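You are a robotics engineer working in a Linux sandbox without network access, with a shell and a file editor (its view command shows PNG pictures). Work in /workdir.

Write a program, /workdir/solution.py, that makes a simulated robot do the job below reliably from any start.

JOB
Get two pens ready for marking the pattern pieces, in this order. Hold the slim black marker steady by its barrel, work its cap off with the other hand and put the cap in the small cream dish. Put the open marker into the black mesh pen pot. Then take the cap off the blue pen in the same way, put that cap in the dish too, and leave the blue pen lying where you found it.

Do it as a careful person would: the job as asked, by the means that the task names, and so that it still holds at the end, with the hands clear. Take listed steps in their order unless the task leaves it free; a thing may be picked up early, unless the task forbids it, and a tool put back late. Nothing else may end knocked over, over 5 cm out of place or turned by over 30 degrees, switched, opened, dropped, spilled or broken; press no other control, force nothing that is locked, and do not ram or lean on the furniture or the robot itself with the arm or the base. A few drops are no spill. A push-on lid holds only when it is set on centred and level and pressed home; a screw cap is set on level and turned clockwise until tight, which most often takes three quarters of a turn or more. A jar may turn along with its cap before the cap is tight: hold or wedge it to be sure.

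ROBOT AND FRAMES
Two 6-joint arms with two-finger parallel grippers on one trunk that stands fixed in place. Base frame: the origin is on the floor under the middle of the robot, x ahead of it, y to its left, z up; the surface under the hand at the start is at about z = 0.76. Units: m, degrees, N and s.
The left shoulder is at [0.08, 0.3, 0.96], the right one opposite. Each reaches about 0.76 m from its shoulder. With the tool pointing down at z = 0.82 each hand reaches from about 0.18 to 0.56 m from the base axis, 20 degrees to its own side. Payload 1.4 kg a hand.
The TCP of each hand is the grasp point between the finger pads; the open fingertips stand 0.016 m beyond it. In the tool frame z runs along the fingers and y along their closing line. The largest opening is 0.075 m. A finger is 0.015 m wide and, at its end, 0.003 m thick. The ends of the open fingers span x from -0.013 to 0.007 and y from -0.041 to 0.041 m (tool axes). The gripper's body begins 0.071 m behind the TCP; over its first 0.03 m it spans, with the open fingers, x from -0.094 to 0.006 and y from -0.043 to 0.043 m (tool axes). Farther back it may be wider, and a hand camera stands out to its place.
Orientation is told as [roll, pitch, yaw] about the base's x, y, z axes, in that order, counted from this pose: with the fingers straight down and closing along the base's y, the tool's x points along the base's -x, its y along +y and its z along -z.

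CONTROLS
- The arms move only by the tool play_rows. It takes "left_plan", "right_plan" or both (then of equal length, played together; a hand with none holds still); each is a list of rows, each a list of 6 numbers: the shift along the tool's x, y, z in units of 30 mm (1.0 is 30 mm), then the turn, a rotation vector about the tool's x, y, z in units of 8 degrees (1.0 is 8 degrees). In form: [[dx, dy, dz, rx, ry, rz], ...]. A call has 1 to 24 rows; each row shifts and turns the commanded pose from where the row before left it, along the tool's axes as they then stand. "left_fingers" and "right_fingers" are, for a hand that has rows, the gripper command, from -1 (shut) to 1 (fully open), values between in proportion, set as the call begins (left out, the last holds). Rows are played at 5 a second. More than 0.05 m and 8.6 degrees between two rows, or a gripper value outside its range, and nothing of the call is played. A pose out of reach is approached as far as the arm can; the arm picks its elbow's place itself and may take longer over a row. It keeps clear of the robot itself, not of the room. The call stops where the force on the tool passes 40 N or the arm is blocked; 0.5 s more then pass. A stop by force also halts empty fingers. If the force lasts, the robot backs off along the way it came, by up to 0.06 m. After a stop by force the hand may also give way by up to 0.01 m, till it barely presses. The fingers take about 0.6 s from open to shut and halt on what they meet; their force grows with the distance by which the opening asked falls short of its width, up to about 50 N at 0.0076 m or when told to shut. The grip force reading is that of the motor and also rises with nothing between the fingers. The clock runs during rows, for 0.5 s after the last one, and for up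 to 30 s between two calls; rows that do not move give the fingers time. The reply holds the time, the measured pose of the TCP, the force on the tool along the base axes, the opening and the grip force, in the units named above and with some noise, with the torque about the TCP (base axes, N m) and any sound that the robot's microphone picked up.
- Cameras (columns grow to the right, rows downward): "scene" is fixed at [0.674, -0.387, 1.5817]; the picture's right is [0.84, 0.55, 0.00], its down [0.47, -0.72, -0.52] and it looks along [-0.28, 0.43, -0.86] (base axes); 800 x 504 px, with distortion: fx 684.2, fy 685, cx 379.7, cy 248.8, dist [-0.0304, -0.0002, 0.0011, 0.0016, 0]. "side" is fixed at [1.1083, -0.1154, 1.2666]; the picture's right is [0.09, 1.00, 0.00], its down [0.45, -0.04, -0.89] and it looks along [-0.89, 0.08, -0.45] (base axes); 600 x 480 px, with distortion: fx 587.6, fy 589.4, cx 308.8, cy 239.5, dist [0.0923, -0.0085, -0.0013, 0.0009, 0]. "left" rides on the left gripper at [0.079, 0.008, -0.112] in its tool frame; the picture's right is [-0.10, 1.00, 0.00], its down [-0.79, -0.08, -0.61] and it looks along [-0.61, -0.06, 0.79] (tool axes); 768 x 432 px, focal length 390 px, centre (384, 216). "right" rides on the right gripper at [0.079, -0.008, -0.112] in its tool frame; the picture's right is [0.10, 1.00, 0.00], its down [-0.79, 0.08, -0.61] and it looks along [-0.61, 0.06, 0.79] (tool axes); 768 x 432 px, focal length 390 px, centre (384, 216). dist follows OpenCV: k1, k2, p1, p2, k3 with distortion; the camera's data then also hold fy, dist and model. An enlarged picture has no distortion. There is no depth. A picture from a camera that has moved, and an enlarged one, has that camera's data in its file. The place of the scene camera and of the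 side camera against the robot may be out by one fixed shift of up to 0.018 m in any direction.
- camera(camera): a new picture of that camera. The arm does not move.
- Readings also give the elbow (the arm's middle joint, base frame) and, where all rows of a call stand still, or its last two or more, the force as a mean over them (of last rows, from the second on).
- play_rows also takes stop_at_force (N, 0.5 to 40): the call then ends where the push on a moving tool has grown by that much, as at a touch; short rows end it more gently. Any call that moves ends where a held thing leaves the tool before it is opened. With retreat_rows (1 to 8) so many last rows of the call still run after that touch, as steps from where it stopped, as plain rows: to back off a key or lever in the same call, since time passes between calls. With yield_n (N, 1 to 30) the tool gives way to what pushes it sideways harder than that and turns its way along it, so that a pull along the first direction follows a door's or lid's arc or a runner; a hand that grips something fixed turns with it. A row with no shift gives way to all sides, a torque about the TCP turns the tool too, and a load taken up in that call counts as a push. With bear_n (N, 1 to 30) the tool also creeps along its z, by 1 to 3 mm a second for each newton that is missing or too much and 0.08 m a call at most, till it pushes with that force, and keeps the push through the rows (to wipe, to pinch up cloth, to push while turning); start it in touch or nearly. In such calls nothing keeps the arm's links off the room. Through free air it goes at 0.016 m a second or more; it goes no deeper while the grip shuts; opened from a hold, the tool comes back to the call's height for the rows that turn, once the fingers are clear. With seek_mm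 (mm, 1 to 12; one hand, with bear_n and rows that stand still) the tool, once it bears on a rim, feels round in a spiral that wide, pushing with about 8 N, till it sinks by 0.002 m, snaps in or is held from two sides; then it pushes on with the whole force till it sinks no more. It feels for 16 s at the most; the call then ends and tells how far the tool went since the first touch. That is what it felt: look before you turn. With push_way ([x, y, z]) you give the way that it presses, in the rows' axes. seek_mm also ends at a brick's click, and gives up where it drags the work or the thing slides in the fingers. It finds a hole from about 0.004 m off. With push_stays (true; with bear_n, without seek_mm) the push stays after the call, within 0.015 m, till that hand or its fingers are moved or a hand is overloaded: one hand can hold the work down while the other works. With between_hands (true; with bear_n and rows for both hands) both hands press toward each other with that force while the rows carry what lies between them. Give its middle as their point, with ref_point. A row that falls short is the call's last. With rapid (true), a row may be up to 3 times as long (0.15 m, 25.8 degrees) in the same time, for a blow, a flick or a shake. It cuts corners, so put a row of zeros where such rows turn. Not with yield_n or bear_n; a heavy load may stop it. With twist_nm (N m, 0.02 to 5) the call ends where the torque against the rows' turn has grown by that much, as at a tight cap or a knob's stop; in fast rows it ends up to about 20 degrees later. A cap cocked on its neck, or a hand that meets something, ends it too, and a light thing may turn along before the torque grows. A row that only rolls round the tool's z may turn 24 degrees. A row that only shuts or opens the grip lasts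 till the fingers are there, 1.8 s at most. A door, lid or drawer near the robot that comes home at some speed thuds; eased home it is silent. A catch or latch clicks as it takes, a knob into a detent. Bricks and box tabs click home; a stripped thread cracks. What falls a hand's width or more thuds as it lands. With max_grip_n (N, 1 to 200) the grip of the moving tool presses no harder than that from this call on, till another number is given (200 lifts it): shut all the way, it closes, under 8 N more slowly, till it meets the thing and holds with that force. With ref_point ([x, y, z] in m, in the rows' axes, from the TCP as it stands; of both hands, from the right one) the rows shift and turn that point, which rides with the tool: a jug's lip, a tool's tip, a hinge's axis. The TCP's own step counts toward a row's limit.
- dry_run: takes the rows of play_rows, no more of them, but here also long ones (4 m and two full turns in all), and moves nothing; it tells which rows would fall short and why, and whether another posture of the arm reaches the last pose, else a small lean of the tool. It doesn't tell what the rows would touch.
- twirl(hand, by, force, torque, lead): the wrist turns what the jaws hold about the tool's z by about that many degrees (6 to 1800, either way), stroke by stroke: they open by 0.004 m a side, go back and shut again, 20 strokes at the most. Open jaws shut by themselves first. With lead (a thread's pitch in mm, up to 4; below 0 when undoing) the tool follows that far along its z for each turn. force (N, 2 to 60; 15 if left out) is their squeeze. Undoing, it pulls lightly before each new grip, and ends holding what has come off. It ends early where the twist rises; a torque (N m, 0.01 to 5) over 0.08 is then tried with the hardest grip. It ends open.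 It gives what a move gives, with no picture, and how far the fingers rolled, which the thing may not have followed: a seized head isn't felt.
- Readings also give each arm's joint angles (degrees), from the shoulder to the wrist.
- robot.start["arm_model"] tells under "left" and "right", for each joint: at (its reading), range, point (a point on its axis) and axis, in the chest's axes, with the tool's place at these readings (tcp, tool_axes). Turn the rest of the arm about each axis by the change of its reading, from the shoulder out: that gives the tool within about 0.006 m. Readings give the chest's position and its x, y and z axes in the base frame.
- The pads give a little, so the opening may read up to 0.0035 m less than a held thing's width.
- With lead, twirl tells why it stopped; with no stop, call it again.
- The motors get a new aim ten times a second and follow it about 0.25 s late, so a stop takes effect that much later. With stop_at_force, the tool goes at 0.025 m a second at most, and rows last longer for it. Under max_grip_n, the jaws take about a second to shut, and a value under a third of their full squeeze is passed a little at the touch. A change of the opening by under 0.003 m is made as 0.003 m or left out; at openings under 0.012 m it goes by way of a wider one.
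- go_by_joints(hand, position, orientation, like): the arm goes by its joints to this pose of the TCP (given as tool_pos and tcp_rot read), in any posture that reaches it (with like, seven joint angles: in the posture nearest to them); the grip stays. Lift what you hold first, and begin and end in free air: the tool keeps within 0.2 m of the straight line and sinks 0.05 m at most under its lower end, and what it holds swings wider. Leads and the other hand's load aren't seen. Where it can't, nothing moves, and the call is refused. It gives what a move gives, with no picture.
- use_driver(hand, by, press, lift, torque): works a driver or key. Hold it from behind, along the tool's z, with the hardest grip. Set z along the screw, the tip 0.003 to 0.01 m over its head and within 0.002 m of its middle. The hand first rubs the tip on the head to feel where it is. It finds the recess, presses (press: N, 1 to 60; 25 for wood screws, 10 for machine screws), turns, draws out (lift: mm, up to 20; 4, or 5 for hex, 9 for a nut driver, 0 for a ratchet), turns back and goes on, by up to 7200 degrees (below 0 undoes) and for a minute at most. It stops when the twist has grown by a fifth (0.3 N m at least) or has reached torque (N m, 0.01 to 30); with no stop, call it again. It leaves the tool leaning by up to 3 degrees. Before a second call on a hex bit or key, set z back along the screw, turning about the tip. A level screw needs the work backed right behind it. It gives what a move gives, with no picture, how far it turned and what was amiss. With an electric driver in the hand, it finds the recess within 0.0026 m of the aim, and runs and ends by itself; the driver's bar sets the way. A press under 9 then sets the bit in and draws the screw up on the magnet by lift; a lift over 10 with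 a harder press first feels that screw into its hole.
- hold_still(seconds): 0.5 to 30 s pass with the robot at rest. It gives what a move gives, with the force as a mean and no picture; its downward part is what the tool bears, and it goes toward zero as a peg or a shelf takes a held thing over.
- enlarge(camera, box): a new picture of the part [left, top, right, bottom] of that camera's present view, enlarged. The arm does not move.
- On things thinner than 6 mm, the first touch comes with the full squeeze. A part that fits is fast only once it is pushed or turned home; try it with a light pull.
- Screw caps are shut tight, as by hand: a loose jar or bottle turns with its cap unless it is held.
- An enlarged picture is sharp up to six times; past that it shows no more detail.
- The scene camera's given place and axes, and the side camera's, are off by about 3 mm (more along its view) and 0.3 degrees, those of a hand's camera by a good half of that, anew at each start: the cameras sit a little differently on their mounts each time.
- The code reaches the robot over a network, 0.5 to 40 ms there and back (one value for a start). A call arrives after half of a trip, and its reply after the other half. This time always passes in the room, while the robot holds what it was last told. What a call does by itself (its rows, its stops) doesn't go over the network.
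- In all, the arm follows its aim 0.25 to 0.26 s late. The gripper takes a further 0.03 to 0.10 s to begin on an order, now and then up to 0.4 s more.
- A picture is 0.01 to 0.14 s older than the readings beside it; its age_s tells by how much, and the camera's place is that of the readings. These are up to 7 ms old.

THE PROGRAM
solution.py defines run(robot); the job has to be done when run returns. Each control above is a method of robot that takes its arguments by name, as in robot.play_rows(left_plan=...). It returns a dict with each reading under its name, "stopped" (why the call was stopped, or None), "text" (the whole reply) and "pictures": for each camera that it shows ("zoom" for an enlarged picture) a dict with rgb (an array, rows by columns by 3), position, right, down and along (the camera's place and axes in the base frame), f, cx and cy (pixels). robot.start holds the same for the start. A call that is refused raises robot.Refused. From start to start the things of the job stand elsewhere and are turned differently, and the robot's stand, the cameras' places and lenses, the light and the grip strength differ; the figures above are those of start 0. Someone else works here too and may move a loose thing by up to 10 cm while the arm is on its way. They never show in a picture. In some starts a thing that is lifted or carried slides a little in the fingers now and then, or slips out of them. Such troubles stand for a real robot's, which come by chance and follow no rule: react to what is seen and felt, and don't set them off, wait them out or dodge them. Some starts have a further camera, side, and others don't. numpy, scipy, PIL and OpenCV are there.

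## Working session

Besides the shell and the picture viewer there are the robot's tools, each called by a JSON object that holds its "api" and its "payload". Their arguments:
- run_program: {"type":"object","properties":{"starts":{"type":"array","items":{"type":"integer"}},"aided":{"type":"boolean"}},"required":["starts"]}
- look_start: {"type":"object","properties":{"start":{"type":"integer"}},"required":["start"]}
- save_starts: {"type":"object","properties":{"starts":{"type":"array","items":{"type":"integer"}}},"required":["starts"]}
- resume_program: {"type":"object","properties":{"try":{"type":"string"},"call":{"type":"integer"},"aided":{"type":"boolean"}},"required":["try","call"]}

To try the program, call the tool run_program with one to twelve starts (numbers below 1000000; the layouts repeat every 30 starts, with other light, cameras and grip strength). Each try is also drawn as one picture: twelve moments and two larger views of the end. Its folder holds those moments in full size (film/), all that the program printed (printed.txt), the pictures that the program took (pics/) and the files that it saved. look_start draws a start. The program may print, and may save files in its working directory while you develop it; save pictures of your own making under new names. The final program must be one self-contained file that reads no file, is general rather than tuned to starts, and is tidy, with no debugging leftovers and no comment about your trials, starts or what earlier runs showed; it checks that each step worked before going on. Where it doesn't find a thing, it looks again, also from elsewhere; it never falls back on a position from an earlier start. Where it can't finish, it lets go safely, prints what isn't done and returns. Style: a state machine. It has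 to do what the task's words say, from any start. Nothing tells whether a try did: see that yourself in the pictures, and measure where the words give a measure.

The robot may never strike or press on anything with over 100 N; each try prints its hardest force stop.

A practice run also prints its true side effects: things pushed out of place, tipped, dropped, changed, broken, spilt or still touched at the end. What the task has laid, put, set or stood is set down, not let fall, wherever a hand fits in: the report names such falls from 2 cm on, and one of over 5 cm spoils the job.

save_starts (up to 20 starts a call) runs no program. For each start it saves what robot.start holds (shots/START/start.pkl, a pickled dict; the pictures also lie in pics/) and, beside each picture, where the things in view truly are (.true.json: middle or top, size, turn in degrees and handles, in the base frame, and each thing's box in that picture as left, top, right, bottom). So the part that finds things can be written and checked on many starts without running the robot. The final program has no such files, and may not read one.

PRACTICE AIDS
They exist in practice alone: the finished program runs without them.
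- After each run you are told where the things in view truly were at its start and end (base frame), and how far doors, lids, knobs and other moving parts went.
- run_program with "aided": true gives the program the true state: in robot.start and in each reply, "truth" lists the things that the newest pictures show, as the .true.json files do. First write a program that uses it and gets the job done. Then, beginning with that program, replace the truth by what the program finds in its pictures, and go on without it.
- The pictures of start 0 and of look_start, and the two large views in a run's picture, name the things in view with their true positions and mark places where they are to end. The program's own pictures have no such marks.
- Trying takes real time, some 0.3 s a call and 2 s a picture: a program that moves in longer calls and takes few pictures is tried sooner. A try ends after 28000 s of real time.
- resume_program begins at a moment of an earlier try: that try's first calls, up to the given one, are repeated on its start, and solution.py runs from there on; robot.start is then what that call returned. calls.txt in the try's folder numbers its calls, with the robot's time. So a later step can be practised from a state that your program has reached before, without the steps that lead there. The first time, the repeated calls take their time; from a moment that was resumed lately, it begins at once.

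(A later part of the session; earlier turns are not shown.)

View /workdir/runs/028_start26/film.png

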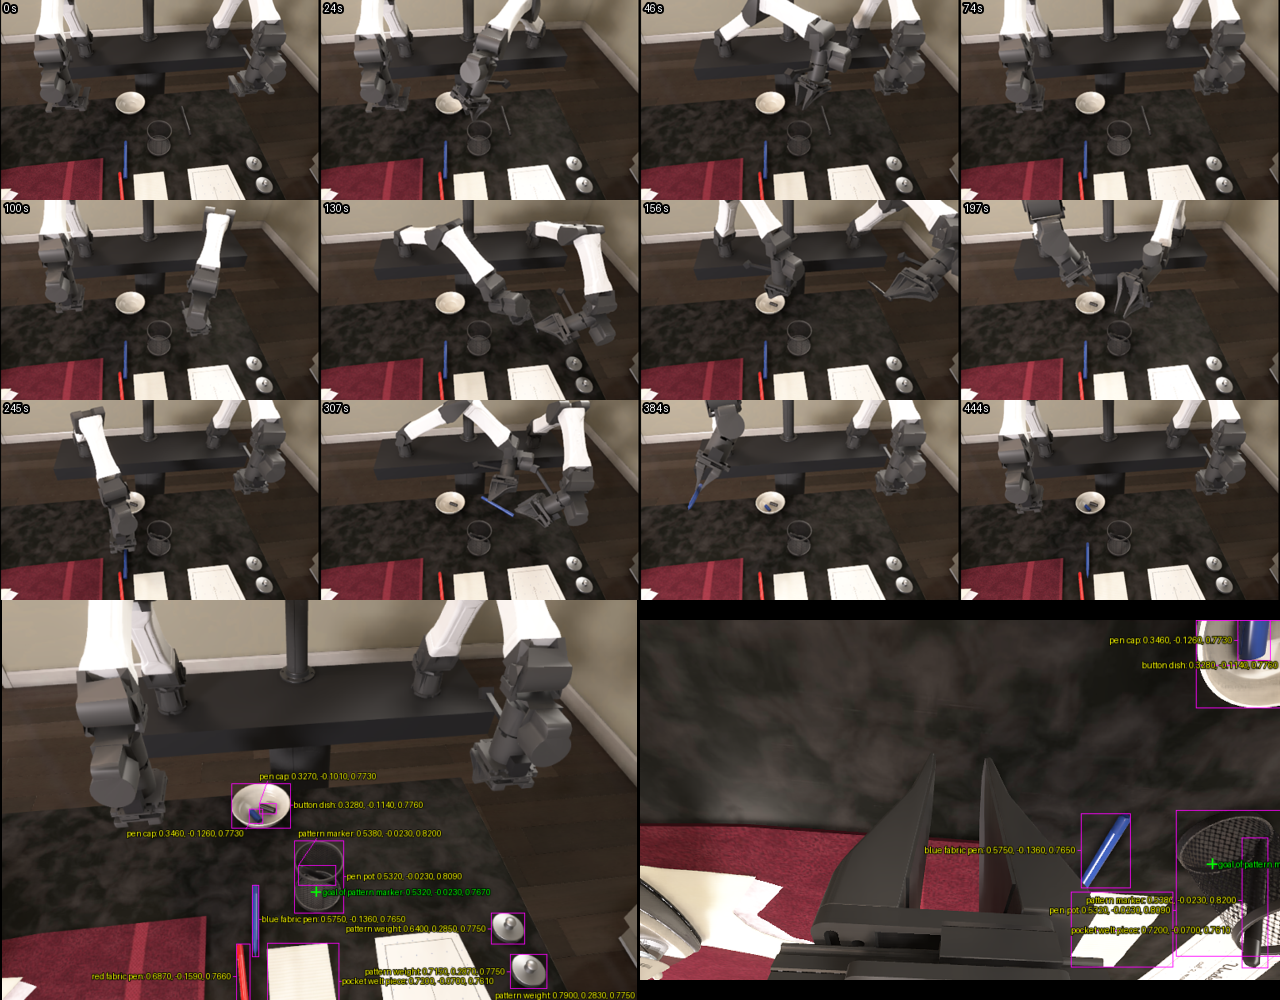

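```bash
cd /workdir; cat runs/028_start26/printed.txt; cat dev/src/f_rig.py
```

```text
Setback in FETCH_PEN: a move ended early: stopped in row 6 (right hand): the held thing left the tool; the commanded pose is now the measured one
Setback in DISH_CAP: no clear way for the left arm
Setback in DISH_CAP: no clear way for the left arm
Setback in DISH_CAP: no clear way for the left arm
Setback in DISH_CAP: no clear way for the left arm
Setback in DISH_CAP: no clear way for the left arm
The job is done.


# ---------------------------------------------------------------------------- moving and looking

# Openings as read: a barrel lies between the first two, a cap between the last two.
THINNEST_HOLD, CAP_HOLD, THICKEST_HOLD = 0.005, 0.0104, 0.017


class Setback(Exception):
    """A step did not work out. The job takes stock and tries again."""


class Hindrance(Setback):
    """A setback that may be due to a hand that is not free, or that stands in the way."""


class Rig:
    """The robot at its table: moves that keep clear of the things, and calibrated views."""

    def __init__(self, robot):
        self.robot = robot
        self.arms = [Arm(name, robot.start) for name in ("left", "right")]
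        self.calibration = None
        self.dish = self.pot = None
        self.pot_filled = False
        self.lying = {}
        self.last_seen = {}
        self.fallen = set()
        self.heard_pop = False

    def other(self, arm):
        return self.arms[arm is self.arms[0]]

    # -- clearances

    def room_gaps(self, centres, radii):
        """For each ball, its distance from the trunk, the dish, the pot, lying pens and the
        clutter at the sides."""
        gaps = np.maximum(0.45 - np.abs(centres[..., 1]), centres[..., 2] - TABLE - 0.15)
        gaps = np.minimum(gaps, trunk_distance(centres - np.mean([arm.base_shift for arm in self.arms], 0)))
        walls = [(self.dish, (DISH_FOOT, DISH_FLOOR), (DISH_RADIUS, DISH_HEIGHT)),
                 (self.pot, (POT_RADIUS, 0), (POT_RADIUS, POT_HEIGHT))]
        if self.pot_filled:
            walls += [(self.pot, (0, 0.14), (0.055, 0.125)), (self.pot, (0.05, 0.1), (0.055, 0.125))]
        for middle, low, high in walls:
            if middle is not None:
                section = np.stack([length(centres[..., :2] - middle[:2]), centres[..., 2] - TABLE], -1)
                gaps = np.minimum(gaps, segment_distance(section, np.array(low), np.array(high)))
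        for part, rod in self.lying.items():
            gaps = np.minimum(gaps, segment_distance(centres, *rod.at(part.span)) - CAP_RADIUS)
        return gaps - radii

    @staticmethod
    def body(arm, q, opening=None, load=None):
        """Balls that cover an arm and, after them, what it holds."""
        centres, radii = arm.balls(q, arm.opening if opening is None else opening)
        if load is not None:
            rod = load.rod.out_of(*arm.pose_at(q))
            held = [rod.at(place) for place in np.linspace(*load.part.span, LOAD_BALLS)]
            centres = np.concatenate([centres, np.stack(held, -2)], -2)
            radii = np.r_[radii, [0.008] * LOAD_BALLS]
        return centres, radii

    def other_gaps(self, arm, centres, radii):
        """For each ball, its distance from the other arm as that stands."""
        other = self.other(arm)
        return ball_gaps(centres, radii, *self.body(other, other.q, load=other.load)).min(-1)

    def clearance(self, arm, q):
        """The least distance of an arm and its load from anything else. As long as the pot's
        place is not known, it may stand anywhere."""
        centres, radii = self.body(arm, q, load=arm.load)
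        gaps = np.minimum(self.room_gaps(centres, radii), self.other_gaps(arm, centres, radii))
        floor = TABLE + (0.9 * POT_HEIGHT if self.pot is None else 0)
        return np.minimum(gaps, centres[..., 2] - radii - floor).min(-1)

    def table_margin(self, points):
        """How far points lie inside the part of the table that the hands' cameras have seen."""
        corners = cv2.convexHull(self.calibration.table_points.astype(np.float32))[:, 0]
        along = unit(np.roll(corners, -1, axis=0) - corners)
        inward = np.stack([-along[:, 1], along[:, 0]], -1)
        return (points[..., :2] @ inward.T - (corners * inward).sum(1)).min(-1)

    def hazard(self, points):
        """A cost for holding something at points that have no open table under them."""
        below = points * [1, 1, 0] + (TABLE + 0.02) * UP
        margin = np.maximum(self.table_margin(below), -0.04)
        return 5 * shortfall(margin, 0.08) + 3 * shortfall(self.room_gaps(below, 0), 0.06)

    def on_surface(self, point):
        """The point of the table, or of the cloth on it, under a point."""
        if self.calibration is None:
            return np.r_[point[:2], TABLE]
        grid = self.calibration.grid
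        i, j = np.clip((point[:2] - grid[0, 0, :2]) / Calibration.CELL, 0, len(grid) - 1).astype(int)
        return np.r_[point[:2], grid[i, j, 2]]

    # -- moves

    def call(self, control, **arguments):
        reply = getattr(self.robot, control)(**arguments)
        for arm in self.arms:
            arm.read(reply)
        self.heard_pop |= "pop" in str(reply.get("heard"))
        return reply

    def drop_lost_loads(self):
        """Forget the loads of hands whose fingers have closed up. Gives the parts concerned."""
        lost = []
        for arm in self.arms:
            if arm.load is not None and arm.opening < THINNEST_HOLD:
                lost.append(arm.load.part)
                self.last_seen[arm.load.part] = arm.load.rod.out_of(*arm.pose).at(arm.load.part.middle)
                arm.load = None
        self.fallen.update(lost)
        return lost

    def check_loads(self):
        for part in self.drop_lost_loads():
            raise Setback(f"the {part.name} slipped out of the fingers")

    def rest_where_it_is(self, arm):
        """After a stop the commanded pose is unknown: make it the measured one."""
        position, rotation = arm.command = arm.read_pose
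        angles = Rotation.from_matrix(rotation @ np.diag([-1.0, 1.0, -1.0])).as_euler("xyz", True)
        try:
            self.call("go_by_joints", hand=arm.name, position=position.tolist(),
                      orientation=angles.tolist(), like=arm.posture)
        except self.robot.Refused:
            pass

    def play(self, courses):
        """Command, for one arm or both, a list of poses as the robot counts them."""
        plans = {}
        for arm, poses in courses.items():
            plans[arm.name + "_plan"] = [
                np.r_[(goal - here) @ axes / 0.03, to_rotvec(axes.T @ goal_axes) / (8 * DEG)].tolist()
                for (here, axes), (goal, goal_axes) in zip([arm.command] + poses, poses)]
        reply = self.call("play_rows", **plans)
        trouble = "a pose is out of reach" if "out of reach" in reply["text"] else reply["stopped"]
        for arm, poses in courses.items():
            arm.command = poses[-1]
            if trouble:
                if "left the tool" not in trouble:
                    arm.shunned = arm.shunned[-2:] + [arm.commanded_q]
                self.rest_where_it_is(arm)
        if trouble:
            raise Setback(f"a move ended early: {trouble}")

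    def follow(self, arm, waypoints, pace=1.0):
        """Command the joints along straight lines through waypoints."""
        poses, start = [arm.command], arm.commanded_q
        for goal in waypoints:
            shares = np.linspace(0, 1, 21)[:, None]
            positions, rotations = arm.command_for(start + shares * (goal - start))
            steps = 20 * max(length(np.diff(positions, axis=0)).max() / 0.03,
                             length(to_rotvec(transposed(rotations[:-1]) @ rotations[1:])).max() / (7 * DEG))
            shares = np.linspace(0, 1, int(steps / pace) + 2)[1:, None]
            poses += zip(*arm.command_for(start + shares * (goal - start)))
            start = goal
        for first in range(1, len(poses), 24):
            self.play({arm: poses[first:first + 24]})
            self.check_loads()

    def settle(self, arm, q, tolerance=0.0015, tries=4):
        """Lead the command past the goal until the soft joints have got there."""
        position, rotation = arm.pose_at(q)
        for _ in range(tries):
            if (length(position - arm.pose[0]) < tolerance
                    and length(to_rotvec(rotation.T @ arm.pose[1])) < 15 * tolerance):
                break
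            lead = arm.commanded_q - arm.q
            self.follow(arm, [q + np.clip(lead, -MOST_LEAD, MOST_LEAD)])
        if length(position - arm.pose[0]) > tolerance + 0.025:
            self.rest_where_it_is(arm)
            raise Setback(f"the {arm.name} hand is held back")

    def go(self, arm, waypoints, pace=1.0, tolerance=0.0015):
        goal = waypoints[-1]
        last_leg = goal - ([arm.q] + list(waypoints))[-2]
        lead = 0.8 * FRICTION_LAG * np.tanh(last_leg / (0.15 * DEG))
        self.follow(arm, list(waypoints[:-1]) + [goal + lead], pace)
        self.settle(arm, goal, tolerance)

    def glide(self, arm, position, rotation, pace=0.4, tolerance=0.0015):
        """Move the tool along a straight line."""
        here, axes = arm.pose
        shares = np.linspace(0, 1, int(length(position - here) / 0.03) + 2)[1:, None]
        waypoints, margins = arm.solve(here + shares * (position - here),
                                       from_rotvec(shares * to_rotvec(rotation @ axes.T)) @ axes)
        if margins.min() < -3 * DEG:
            raise Setback(f"a straight move is out of the {arm.name} arm's reach")
        self.go(arm, waypoints, pace, tolerance)

    def route(self, arm, goal):
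        """Waypoints to joint angles by a way that is clear."""
        start = arm.q
        shares = np.linspace(0, 1, 31)
        bumps = np.stack([np.interp(shares, [0, 0.2, 0.8, 1], row) for row in np.eye(4)[1:3]], -1)
        straight = start + shares[:, None] * (goal - start)
        ends = self.clearance(arm, straight[[0, -1]])
        wanted = np.minimum(0.028, np.minimum(ends[0] + 0.1 * shares, ends[1] + 0.1 * shares[::-1]))

        def paths(detours):
            return straight + bumps @ detours.reshape(-1, 2, 6)

        def cost(detours):
            q = paths(detours)
            beyond = np.maximum(JOINT_LIMITS[0] + 6 * DEG - q, q - JOINT_LIMITS[1] + 6 * DEG)
            total = 400 * np.maximum(0, wanted - self.clearance(arm, q)).max(-1)
            total += 50 * np.maximum(0, beyond[:, [6, 24]]).sum((1, 2))
            total += 50 * np.maximum(0, 24 * DEG - q[:, [6, 24], 2]).sum(1)
            places = arm.pose_at(q)[0]
            if arm.load is not None:
                rod = arm.load.rod.out_of(*arm.pose_at(q))
                held = np.array([rod.at(place) for place in np.linspace(*arm.load.part.span, 3)])
                total += (self.hazard(held) + 15 * (held[..., 2] - TABLE)).max(0).mean(-1)
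            return total + 4 * length(np.diff(places, axis=1)).sum(-1) + 0.3 * length(detours)

        detours = np.zeros(12)
        if (wanted - self.clearance(arm, straight)).max() > 0.002:
            positions, rotations = arm.pose_at(straight[[0, 6, 24, -1]])
            seeds = [detours]
            shifts = [rise * UP for rise in (0.02, 0.04, 0.07, 0.1, 0.15)]
            shifts += [aside * direction(heading) + 0.015 * UP
                       for aside in (0.05, 0.1) for heading in np.arange(8) * 45 * DEG]
            for shift in shifts:
                shifted = arm.solve(positions + shift, rotations)[0]
                seeds += [(shifted[pair] - straight[[6, 24]]).ravel() for pair in ([0, 3], [1, 2])]
            limit = np.tile([0.5, 0.7, 0.7, 0.7, 0.6, 0.6], 2)
            detours = search(cost, -limit, limit, 70, 8, np.array(seeds))[0]
        path = paths(detours)[0]
        if (np.minimum(wanted - 0.004, 0.012) - self.clearance(arm, path)).max() > 0:
            raise Setback(f"no clear way for the {arm.name} arm")
        return path[[6, 24, -1]] if detours.any() else path[[-1]]

    def travel(self, arm, goal, tolerance=0.02):
        self.go(arm, self.route(arm, goal), 1.0 if arm.load is None else 0.8, tolerance)

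    def fingers(self, arm, opening, force=200):
        order = {arm.name + "_plan": [[0] * 6] * 2, arm.name + "_fingers": 2 * opening / FULL_OPENING - 1}
        for _ in range(3):
            if not self.call("play_rows", max_grip_n=force, **order)["stopped"]:
                break
            self.rest_where_it_is(arm)

    def grip(self, arm, by_cap):
        """Shut the fingers, gently at first. Tells whether they hold a cap, or a barrel, as meant."""
        self.fingers(arm, 0, force=5)
        if arm.opening > THICKEST_HOLD:
            # The fingertips may be dragging on the table.
            self.glide(arm, arm.pose[0] + 0.001 * UP, arm.pose[1], tolerance=0.003)
            self.call("hold_still", seconds=3)
        if arm.opening < THICKEST_HOLD:
            self.fingers(arm, 0)
        return THINNEST_HOLD < arm.opening < THICKEST_HOLD and (arm.opening > CAP_HOLD) == by_cap

    def let_go(self, arm, opening):
        arm.load = None
        self.fingers(arm, opening)

    def park(self, arm):
        if length(arm.q - arm.home) > 3 * DEG:
            self.travel(arm, arm.home)

    # -- views

    def hide_arms(self, view, own=None):
        for arm in self.arms:
            for hull in arm.hand_hulls():
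                view.hide_hull(hull)
            if arm is not own:
                centres, radii = arm.balls(arm.q, arm.opening)
                first = 2 * len(FINGER_BALLS) if self.calibration else 0
                view.hide_balls(centres[first:], radii[first:] + (0 if self.calibration else 0.008))
        return view

    def overview(self):
        """All that the scene camera sees, in twice its detail."""
        whole = self.robot.camera(camera="scene")["pictures"]["scene"]
        height, width = whole["rgb"].shape[:2]
        boxes = [[x * width, y * height, (x + 0.54) * width, (y + 0.54) * height]
                 for x in (0, 0.46) for y in (0, 0.46)]
        view = stitch(whole, [self.robot.enlarge(camera="scene", box=[int(b) for b in box])
                              ["pictures"]["zoom"] for box in boxes])
        return self.hide_arms(self.calibration.scene_view(view) if self.calibration else view)

    def scene_close_up(self, point, radius):
        """An enlarged view of the scene camera around a point."""
        whole = self.calibration.scene_view(self.calibration.scene)
        size = whole.size / 2
        share = np.clip(radius * whole.focal / length(point - whole.position) / size[1], 0.17, 0.9)
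        corner = np.clip(whole.project(point) / 2 - share * size / 2, 0, (1 - share) * size)
        box = [int(b) for b in (*corner, *(corner + share * size))]
        picture = self.robot.enlarge(camera="scene", box=box)["pictures"]["zoom"]
        return self.hide_arms(self.calibration.scene_view(View(picture)))

    def hand_view(self, arm):
        """A new picture of a hand's camera. It also serves to refine the calibration."""
        self.call("hold_still", seconds=0.5)
        picture = self.robot.camera(camera=arm.name)["pictures"][arm.name]
        self.calibration.learn(arm, picture, self.hide_arms(self.calibration.hand_view(arm, picture), arm))
        return self.hide_arms(self.calibration.hand_view(arm, picture), arm)

    def viewpoint(self, arm, point, distance=0.24, wrist=None, along=None):
        """Joint angles at which a point shows above the fingertips in a hand's picture, if
        possible with the given angles of the wrist, or seen along the given line."""
        def joints(rows):
            heading, tilt, roll, reach = rows.T
            aim = turn(2, heading) @ turn(1, np.pi - tilt) @ turn(2, heading + roll)
            rotation = aim @ turn(1, 21 * DEG)
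            return arm.solve(point - reach[..., None] * aim[..., 2] - rotation @ CAMERA_IN_TOOL, rotation)

        def cost(rows):
            q, margin = joints(rows)
            total = 20 * shortfall(margin, 12 * DEG) + 20 * shortfall(self.clearance(arm, q), 0.045)
            total += 2 * rows[:, 1] ** 2 + np.square((rows[:, 3] - distance) / 0.08)
            if along is not None:
                position, rotation = arm.pose_at(q)
                eye = position + rotation @ CAMERA_IN_TOOL
                sight = eye[:, None] + np.linspace(0, 0.85, 12)[:, None] * (point - eye)[:, None]
                other = self.other(arm)
                free = ball_gaps(sight, np.zeros(12), *other.balls(other.q, other.opening)).min((1, 2))
                total += 6 * shortfall(np.abs(unit(point - eye) @ along), 0.8) + 4 * shortfall(free, 0.03)
                total += 2 * shortfall(self.room_gaps(sight, 0).min(-1), 0.03)
            liked, weight = ((0, 0), 0.1) if wrist is None else (wrist, 3)
            return total + weight * np.square(q[:, 4:] - liked).sum(-1)

        return joints(search(cost, [-np.pi, 0, -np.pi, 0.18], [np.pi, 70 * DEG, np.pi, 0.42], 900)[0])[0]

    def calibrate(self, scene, places):
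        """Let each hand look at places on the table with its wrist turned in several ways."""
        self.calibration = Calibration(scene, self.arms)
        wrists = DEG * np.array([(0, 0), (25, 75), (-25, 20), (0, -75), (25, -20), (-20, -50), (0, 50)])
        for arm in self.arms:
            self.fingers(arm, 0.03)
            nearest = sorted(places, key=lambda place: -arm.side * place[1])
            for number, wrist in enumerate(wrists):
                if self.calibration.count(arm) < 4:
                    place = nearest[number % len(nearest)]
                    self.travel(arm, self.viewpoint(arm, place, wrist=wrist * arm.side))
                    self.hand_view(arm)
            self.park(arm)
            if self.calibration.count(arm) < 2:
                raise Setback(f"the {arm.name} hand's pictures do not match the table")
```

```bash
cd /workdir; cat dev/src/i_job.py
```

```text
# ---------------------------------------------------------------------------- the job

RED_PEN = capped("red pen", "red")
CAP_SLANTS = DEG * np.array([(-35, 20), (160, 210)])
BARREL_SLANTS = {"pot": DEG * np.array([(30, 55)]), "table": DEG * np.array([(-10, 30), (150, 190)])}
MOST_VISITS = 9


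class State(Enum):
    SURVEY = auto()
    FETCH_PEN = auto()
    JOIN_HANDS = auto()
    PULL_CAP = auto()
    FETCH_CAP = auto()
    DISH_CAP = auto()
    FETCH_BARREL = auto()
    POT_BARREL = auto()
    RETURN_BARREL = auto()
    CHECK_ALL = auto()
    RECOVER = auto()
    FREE_HANDS = auto()
    GIVE_UP = auto()
    END = auto()


class Pen:
    """One of the two pens, where it is to go ("pot" or "table"), and how far it has got."""

    def __init__(self, name, colour, goal):
        self.whole, self.barrel, self.cap = (shape(name, colour) for shape in (capped, bare, cap_of))
        self.name, self.goal = name, goal
        self.found_at = None
        self.lifted = self.open = self.cap_in_dish = self.put_away = False

    def undone(self):
        place = "in the pen pot" if self.goal == "pot" else "back in its place"
        steps = ((self.open, f"take the cap off the {self.name}"),
                 (self.cap_in_dish, f"put the {self.cap.name} in the dish"),
                 (self.put_away, f"put the {self.barrel.name} {place}"))
        return [step for done, step in steps if not done]

    def is_back(self, rod):
        return (length(rod.origin - self.found_at.origin) < 0.033
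                and rod.axis @ self.found_at.axis > np.cos(20 * DEG))


class Job:
    """The state machine. Each state is the method of its name, and returns the next state."""

    def __init__(self, robot):
        self.rig = Rig(robot)
        self.lookout, self.planner = Lookout(self.rig), Planner(self.rig)
        self.pens = [Pen("black marker", "black", "pot"), Pen("blue pen", "blue", "table")]
        self.state, self.surveyed = State.SURVEY, False
        self.visits, self.joins_tried = Counter(), 0

    def run(self):
        while self.state is not State.END:
            self.state = self.step()
        undone = [step for pen in self.pens for step in pen.undone()]
        print("Not done: " + "; ".join(undone) + "." if undone else "The job is done.")

    def step(self):
        state = self.state
        self.visits[state] += 1
        if self.visits[state] > MOST_VISITS * (2 if state is State.RECOVER else 1):
            return State.GIVE_UP
        try:
            return getattr(self, state.name.lower())()
        except (Setback, self.rig.robot.Refused) as trouble:
            print(f"Setback in {state.name}: {trouble}")
            return State.FREE_HANDS if isinstance(trouble, Hindrance) else State.RECOVER

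    @property
    def pen(self):
        return next((pen for pen in self.pens if pen.undone()), None)

    def holders(self, part):
        return [arm for arm in self.rig.arms if arm.load is not None and arm.load.part == part]

    def next_state(self):
        """What comes next, by how far the job has got and what the hands hold."""
        pen = self.pen
        if pen is None:
            return State.CHECK_ALL
        if not pen.open:
            return (State.FETCH_PEN, State.JOIN_HANDS, State.PULL_CAP)[len(self.holders(pen.whole))]
        if not pen.cap_in_dish:
            return State.DISH_CAP if self.holders(pen.cap) else State.FETCH_CAP
        if not self.holders(pen.barrel):
            return State.FETCH_BARREL
        return State.POT_BARREL if pen.goal == "pot" else State.RETURN_BARREL

    # -- plans

    def dish_plan(self, arm, load):
        spot = self.rig.dish + [0, 0.012 * (1 if self.pen is self.pens[0] else -1), DISH_FLOOR]
        return self.planner.lay(arm, load, spot, 0.008 if self.pen is self.pens[0] else 0.028)

    def goal_plan(self, arm, load):
        if self.pen.goal == "pot":
            return self.planner.stand_in_pot(arm, load)
        place = self.pen.found_at
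        for spread in (0.018, 0.03):
            plan = self.planner.lay(arm, load, self.rig.on_surface(place.origin), spread, place.heading)
            if plan[0] < FEASIBLE:
                break
        return plan

    def meeting_plan(self, arm, load, start):
        if load.by_cap:
            return self.planner.meeting(arm, load, start, REAR_GRIP, BARREL_SLANTS[self.pen.goal])
        return self.planner.meeting(arm, load, start, CAP_GRIP, CAP_SLANTS)

    def onward_cost(self, arm, load, start):
        """The cost of all that a hand's hold on a part has yet to serve for."""
        pen = self.pen
        if load.part != pen.whole:
            return (self.dish_plan if load.part == pen.cap else self.goal_plan)(arm, load)[0]
        cost, _, grip, _ = self.meeting_plan(arm, load, start)
        for hand, hold in ((arm, load), (self.rig.other(arm), grip)):
            part = pen.cap if hold.by_cap else pen.barrel
            cost += self.onward_cost(hand, Load(part, hold.rod, hold.place), start)
        return cost + 2 * load.by_cap

    def choose_grip(self, part, rod, stretches):
        """The best (arm, stretch of the part, flip) for picking a part up."""
        choices = [(*self.planner.pick(arm, rod, places, flip), arm, places, flip)
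                   for arm in self.rig.arms if arm.load is None
                   for places in stretches for flip in (0, np.pi)]
        least, best = np.inf, None
        for cost, pose, arm, places, flip in sorted(choices, key=lambda choice: choice[0]):
            if cost < min(FEASIBLE, least - 2):
                cost += self.onward_cost(arm, gripped(part, rod, pose), arm.solve(*pose)[0])
                if cost < least:
                    least, best = cost, (arm, places, flip)
        if best is None:
            raise Hindrance(f"no free hand can get at the {part.name}")
        return best

    # -- actions that several states share

    def clear_the_way(self, arm, *poses):
        """Take the other arm away from where this one is going."""
        other = self.rig.other(arm)
        if other.load is None:
            self.rig.park(other)
            return
        goal = self.planner.make_way(other, poses)
        if length(goal - other.q) > 2 * DEG:
            self.rig.travel(other, goal)

    def hover(self, arm, pose, height):
        """Go above a pose, as high as asked or as the arm can."""
        q, margins = arm.solve(*raised(pose, np.linspace(height, min(height, 0.03), 8)))
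        self.rig.travel(arm, q[np.minimum(margins, 3 * DEG).argmax()], 0.004 if height <= STANDOFF else 0.02)

    def roomy_side(self, part, rod):
        """The level way from a lying part's near neighbour to it, and the place that is nearest;
        no way if it lies free."""
        places = np.linspace(*part.span, 15)
        across = unit(np.cross(UP, rod.axis))
        left, right = (self.rig.room_gaps(rod.at(places) + side * across, CAP_RADIUS) for side in (0.003, -0.003))
        crowded = min(left.min(), right.min()) < 0.01
        return crowded * np.sign(left.min() - right.min()) * across, places[np.minimum(left, right).argmin()]

    def pick_up(self, part, rod, stretches):
        """Pick a lying part up. It is looked at anew at each stage of the way down."""
        rig = self.rig
        rig.lying.pop(part, None)
        if is_propped(rod):
            stretches = stretches + [(0, REAR + 0.008), (0, 0.03)]
        arm, places, flip = self.choose_grip(part, rod, stretches)
        pose = self.planner.pick(arm, rod, places, flip)[1]
        self.clear_the_way(arm, pose, raised(pose, 0.12))
        rig.fingers(arm, APPROACH_OPENING)
        for height in (0.12, STANDOFF, 0.018):
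            if height < STANDOFF:
                rig.glide(arm, *raised(pose, height))
            else:
                self.hover(arm, pose, height)
            middle = rig.last_seen[part] = rod.at(part.middle)
            views = self.lookout.look(middle, arm)
            seen = self.lookout.find_again(part, rod, views)
            if seen is None and height == STANDOFF:
                raise Setback(f"the {part.name} does not show under the hand")
            if seen and (length(seen.at(part.middle) - middle) > 0.012 or seen.axis @ rod.axis < 0.95):
                raise Setback(f"the {part.name} lies otherwise than before")
            if height == STANDOFF:
                self.lookout.follow_neighbours(middle, views)
            rod, before = seen or rod, pose
            cost, pose = self.planner.pick(arm, rod, places, flip)
            if cost > FEASIBLE or height < STANDOFF and length(to_rotvec(before[1].T @ pose[1])) > 10 * DEG:
                raise Setback(f"something has come in the way of the {part.name}")

        # Beside a neighbour, the fingers are turned a little so as to swing the part away from it.
        away, nearest = self.roomy_side(part, rod)
        swing = np.sign(np.cross(rod.at(nearest) - pose[0], away)[2]) * 2.5 * DEG
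        pose = pose[0], turn(2, swing) @ pose[1]
        rig.fingers(arm, RELEASE_OPENING + 0.003)
        rig.glide(arm, *pose, pace=0.2, tolerance=0.001)
        if not rig.grip(arm, places[0] > CAP_MOUTH):
            rig.let_go(arm, RELEASE_OPENING)
            if is_propped(rod):
                rig.fallen.discard(part)
            raise Setback(f"the fingers missed the {part.name}")
        self.pen.lifted = True
        arm.load = gripped(part, rod, arm.pose)
        rig.glide(arm, pose[0] + 0.01 * away + 0.03 * UP, pose[1], pace=0.3, tolerance=0.01)

    def set_down(self, arm, pose):
        """Lower the load from above a pose till it rests, let go and lift the hand."""
        rig, part = self.rig, arm.load.part
        if length((arm.pose[0] - pose[0])[:2]) > 0.005 or length(to_rotvec(arm.pose[1].T @ pose[1])) > 4 * DEG:
            self.hover(arm, pose, 0.035)
        rig.glide(arm, *pose, pace=0.3, tolerance=0.003)
        if length(arm.pose[0] - pose[0]) > 0.016:
            rig.glide(arm, *raised(pose, STANDOFF), tolerance=0.02)
            raise Setback(f"the {part.name} met something on the way down")
        rod = arm.load.rod.out_of(*arm.pose)
        rig.last_seen[part] = rod.at(part.middle)
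        rig.let_go(arm, RELEASE_OPENING)
        rig.glide(arm, *raised(pose, STANDOFF), tolerance=0.02)
        return rod

    def put_aside(self, arm):
        """Lay the load on a free part of the table."""
        part = arm.load.part
        self.clear_the_way(arm, arm.pose)
        cost, pose = self.planner.lay(arm, arm.load, np.array([0.47, 0.08 * arm.side, TABLE]), 0.16)
        if cost > 2 * FEASIBLE:
            raise Setback(f"there is no place to lay the {part.name} down")
        self.clear_the_way(arm, pose)
        self.rig.lying[part] = self.set_down(arm, pose)
        self.rig.park(arm)

    def withdraw(self, arm):
        """One hand lets go of a pen that the other hand holds."""
        self.rig.let_go(arm, APPROACH_OPENING)
        self.rig.glide(arm, *backed_off(arm.pose, STANDOFF), tolerance=0.02)

    def unload(self, arm):
        if arm.load is not None:
            (self.withdraw if len(self.holders(arm.load.part)) == 2 else self.put_aside)(arm)

    def locate(self, part):
        def find(view, middle, half):
            return self.lookout.find_lying(part, view, middle, half)

        rod = self.lookout.seek(part.name, find, self.rig.last_seen.get(part))
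        self.rig.lying[part], self.rig.last_seen[part] = rod, rod.at(part.middle)
        return rod

    def shows(self, test, point):
        """Whether a test holds for the scene camera's view of a point, or once the free hands'
        views are added."""
        rig, views = self.rig, self.lookout.look(point)
        if test(views):
            return True
        for arm in sorted(rig.arms, key=lambda hand: -hand.side * point[1]):
            if arm.load is None:
                rig.travel(arm, rig.viewpoint(arm, point, 0.26))
                views.append(self.lookout.look(point, arm)[0])
                rig.park(arm)
                if test(views):
                    return True
        return False

    def is_in_dish(self, cap):
        return self.shows(lambda views: self.lookout.cap_in_dish(cap, *views), self.rig.dish)

    def is_in_pot(self):
        """Less proof is asked for where the marker was let go inside the pot, and more where
        something like it lies on the table."""
        rig, marker = self.rig, self.pens[0].barrel
        if marker in rig.lying:
            return False
        needed = 0.008 if rig.pot_filled else 0.0125
        if self.lookout.find_lying(marker, rig.overview(), WORK_AREA, WORK_HALF)[1] > LIKELY:
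            needed *= 2
        return self.shows(lambda views: length_in_pot(views, rig.pot) > needed, rig.pot + 0.07 * UP)

    # -- states

    def survey(self):
        """Calibrate the arms near the pens, and find the things."""
        rig, lookout = self.rig, self.lookout
        rig.calibration = None
        scene = rig.overview()
        for part in [pen.whole for pen in self.pens] + [RED_PEN]:
            rod, sureness = lookout.find_lying(part, scene, WORK_AREA, WORK_HALF)
            if sureness > 0.85:
                rig.last_seen[part] = rod.origin
        places = [rig.last_seen.get(pen.whole, WORK_AREA) for pen in self.pens]
        rig.calibrate(scene, places + [np.mean(places, axis=0)])
        lookout.seek_vessels()
        for part in (self.pens[1].whole, RED_PEN):
            with suppress(Setback):
                self.locate(part)
        self.surveyed = True
        return self.next_state()

    def fetch_pen(self):
        pen = self.pen
        rod = self.locate(pen.whole)
        if not pen.lifted:
            pen.found_at = rod
        barrel = (REAR_GRIP, REAR_GRIP + 0.008) if pen.goal == "pot" else (MIDDLE_GRIP, REAR_GRIP)
        self.pick_up(pen.whole, rod, [barrel, (CAP_GRIP, CAP_GRIP + 0.002)])
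        self.joins_tried = 0
        return State.JOIN_HANDS

    def join_hands(self):
        """Hold the pen out, and take its other end with the free hand."""
        rig = self.rig
        holder, = self.holders(self.pen.whole)
        taker = rig.other(holder)
        rig.park(taker)
        self.lookout.measure_load(holder, self.lookout.look(holder.pose[0]))
        cost, q, grip, roll = self.meeting_plan(holder, holder.load, holder.q)
        if cost > FEASIBLE or abs(holder.load.place - CAP_MOUTH) < 0.006 or self.joins_tried > 2:
            self.put_aside(holder)
            return State.FETCH_PEN
        self.joins_tried += 1
        rig.travel(holder, q, 0.005)
        rig.fingers(taker, APPROACH_OPENING)

        def aim():
            return tool_pose(holder.load.rod.out_of(*holder.pose), grip.rod, roll)

        if not self.lookout.measure_load(holder, self.lookout.look(aim()[0])):
            self.lookout.inspect_load(holder)
            rig.park(taker)
        for _ in range(3):
            pose = aim()
            waiting = backed_off(pose, STANDOFF)
            if max(self.planner.strain(taker, p, APPROACH_OPENING)[0] for p in (pose, waiting)) > FEASIBLE:
                raise Setback("the free hand cannot get at the pen")
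            rig.travel(taker, taker.solve(*waiting)[0], 0.004)
            self.lookout.measure_load(holder, self.lookout.look(pose[0], taker))
            if length(aim()[0] - pose[0]) < 0.008:
                break
        rig.glide(taker, *aim())
        if not rig.grip(taker, grip.by_cap):
            self.withdraw(taker)
            self.lookout.inspect_load(holder)
            raise Setback("the free hand missed the pen")
        taker.load = grip
        rig.check_loads()
        return State.PULL_CAP

    def pull_cap(self):
        """Pull along the pen, ever harder, while the other hand holds against it."""
        rig, pen = self.rig, self.pen
        holder, capper = sorted(rig.arms, key=lambda arm: arm.load.place)
        starts = {arm: arm.q for arm in rig.arms}

        def spacing():
            return np.subtract(*(arm.load.rod.out_of(*arm.pose).at(arm.load.place) for arm in (capper, holder)))

        def commands(force):
            return {arm: pushing(starts[arm], arm.load.point, way * force * unit(line) @ arm.pose_at(starts[arm])[1])
                    for arm, way in ((holder, -1), (capper, 1))}

        def exert(force):
            rig.play({arm: [arm.command_for(q)] for arm, q in commands(force).items()})

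        def parted():
            return length(spacing()) > length(line) + 0.03

        line, force, rig.heard_pop = spacing(), 0, False
        try:
            while force < HARDEST_PULL and not parted():
                force += 2.5 if force < 5 else 1
                if force > self.planner.pull and any(
                        self.planner.strain(arm, arm.pose_at(q), HOLD_OPENING)[0] > FEASIBLE
                        for arm, q in commands(force).items()):
                    self.planner.pull = force + 3
                    break
                exert(force)
                if min(holder.opening, capper.opening) < THINNEST_HOLD:
                    break
        except Setback:
            force = 0
        pen.open = rig.heard_pop or parted() and min(holder.opening, capper.opening) > THINNEST_HOLD
        if pen.open:
            holder.load.part, capper.load.part = pen.barrel, pen.cap
        rig.check_loads()
        if not pen.open:
            for rest in np.arange(0, force - 1, 2)[::-1]:
                exert(rest)
            self.withdraw(capper)
            raise Setback("the cap did not come off")
        return State.DISH_CAP

    def fetch_cap(self):
        pen = self.pen
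        pen.cap_in_dish = self.is_in_dish(pen.cap)
        if pen.cap_in_dish:
            return self.next_state()
        if not (self.holders(pen.barrel) or pen.put_away):
            # A barrel whose place is known is not taken for its cap.
            with suppress(Setback):
                self.locate(pen.barrel)
        self.pick_up(pen.cap, self.locate(pen.cap), [(pen.cap.middle, pen.cap.middle + 0.002)])
        return self.next_state()

    def dish_cap(self):
        rig, pen = self.rig, self.pen
        arm, = self.holders(pen.cap)
        views = self.lookout.look(rig.dish)
        for _ in range(3):
            dish, earlier_views = rig.dish, views
            cost, pose = self.dish_plan(arm, arm.load)
            if cost > FEASIBLE:
                self.put_aside(arm)
                return State.FETCH_CAP
            self.clear_the_way(arm, pose, raised(pose, STANDOFF))
            self.hover(arm, pose, 0.045)
            views = self.lookout.look(rig.dish, arm)
            if length(rig.dish - dish) < 0.01:
                break
        else:
            raise Setback("the dish does not stay in its place")
        first = self.pens[0].cap
        beside = self.lookout.cap_in_dish(first, *earlier_views, *views) if pen.cap != first else None
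        pose = self.dish_plan(arm, arm.load)[1]
        if beside is not None:
            rig.lying[first] = beside
            pose = cheapest([self.dish_plan(arm, arm.load), (FEASIBLE, raised(pose, 0.008))])[1]
            del rig.lying[first]
        self.set_down(arm, pose)
        pen.cap_in_dish = self.lookout.cap_in_dish(pen.cap, *self.lookout.look(rig.dish, arm)) is not None
        rig.park(arm)
        return self.next_state()

    def fetch_barrel(self):
        rig, pen = self.rig, self.pen
        if pen.goal == "pot" and self.is_in_pot():
            pen.put_away = rig.pot_filled = True
            return self.next_state()
        rod = self.locate(pen.barrel)
        if pen.goal == "pot":
            self.pick_up(pen.barrel, rod, [(REAR_GRIP, REAR_GRIP + 0.008), (0, 0.035)])
        elif pen.is_back(rod):
            pen.put_away = True
        else:
            self.pick_up(pen.barrel, rod, [(0, REAR_GRIP), (0, 0.03)])
        return self.next_state()

    def pot_barrel(self):
        rig, pen = self.rig, self.pen
        arm, = self.holders(pen.barrel)
        self.lookout.inspect_load(arm)
        for approach in range(4):
            cost, inside, above = self.planner.stand_in_pot(arm, arm.load, steady=approach > 0)
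            if cost > FEASIBLE:
                self.put_aside(arm)
                return State.FETCH_BARREL
            foot = arm.load.rod.out_of(*arm.pose).at(arm.load.free_end)
            over_pot = length(foot[:2] - rig.pot[:2]) < 0.015
            if over_pot and length(to_rotvec(arm.pose[1].T @ above[1])) < 15 * DEG:
                break
            self.clear_the_way(arm, inside, above)
            rig.travel(arm, arm.solve(*above)[0], 0.004)
            self.lookout.inspect_load(arm)
        else:
            raise Setback("the marker did not come to hang over the pot")
        if rig.other_gaps(arm, *rig.body(arm, arm.solve(*inside)[0])).min() < 0.05:
            rig.park(rig.other(arm))
        rig.glide(arm, *above, tolerance=0.004)
        rig.glide(arm, *inside, tolerance=0.004)
        rig.last_seen[pen.barrel] = rig.pot
        rig.let_go(arm, APPROACH_OPENING)
        rig.glide(arm, *raised(backed_off(inside, 0.03), 0.04), tolerance=0.02)
        rig.pot_filled = True
        for hand in (rig.other(arm), arm):
            rig.park(hand)
        pen.put_away = rig.pot_filled = self.is_in_pot()
        return self.next_state()

    def return_barrel(self):
        rig, pen = self.rig, self.pen
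        arm, = self.holders(pen.barrel)
        self.lookout.inspect_load(arm)
        cost, pose = self.goal_plan(arm, arm.load)
        if cost < FEASIBLE:
            self.clear_the_way(arm, pose)
            self.hover(arm, pose, STANDOFF)
            self.lookout.follow_neighbours(pen.found_at.origin, self.lookout.inspect_load(arm))
            cost, pose = self.goal_plan(arm, arm.load)
        if cost > FEASIBLE:
            self.put_aside(arm)
            return State.FETCH_BARREL
        if rig.other_gaps(arm, *rig.body(arm, arm.solve(*pose)[0])).min() < 0.05:
            rig.park(rig.other(arm))
        rod = self.set_down(arm, pose)
        rod = self.lookout.find_again(pen.barrel, rod, self.lookout.look(rod.origin, arm))
        pen.put_away = rod is not None and pen.is_back(rod)
        return self.next_state()

    def check_all(self):
        """With the hands out of the way, see that everything is still where it belongs."""
        for arm in self.rig.arms:
            self.rig.park(arm)
        for pen in self.pens:
            pen.cap_in_dish = self.is_in_dish(pen.cap)
            pen.put_away = self.is_in_pot() if pen.goal == "pot" else pen.is_back(self.locate(pen.barrel))
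        return State.END if self.pen is None else self.next_state()

    def recover(self):
        """After a setback: see what the hands still hold, take the empty ones away, look again."""
        rig = self.rig
        rig.call("hold_still", seconds=1)
        rig.drop_lost_loads()
        for arm in rig.arms:
            if arm.load is None:
                rig.fingers(arm, RELEASE_OPENING)
                if arm.pose[0][2] < TABLE + 0.04:
                    rig.glide(arm, *raised(arm.pose, 0.04), tolerance=0.02)
                rig.park(arm)
        if not self.surveyed:
            return State.SURVEY
        try:
            self.lookout.look(rig.dish)
        except Setback:
            self.lookout.seek_vessels()
        return self.next_state()

    def free_hands(self):
        for arm in self.rig.arms:
            self.unload(arm)
        return State.RECOVER

    def give_up(self):
        """Lay down what the hands hold, and take them away."""
        for arm in self.rig.arms * 2:
            try:
                self.unload(arm)
                self.rig.park(arm)
            except (Setback, self.rig.robot.Refused) as trouble:
                print(f"Setback in letting go: {trouble}")
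                self.rig.drop_lost_loads()
        return State.END


def run(robot):
    Job(robot).run()
```

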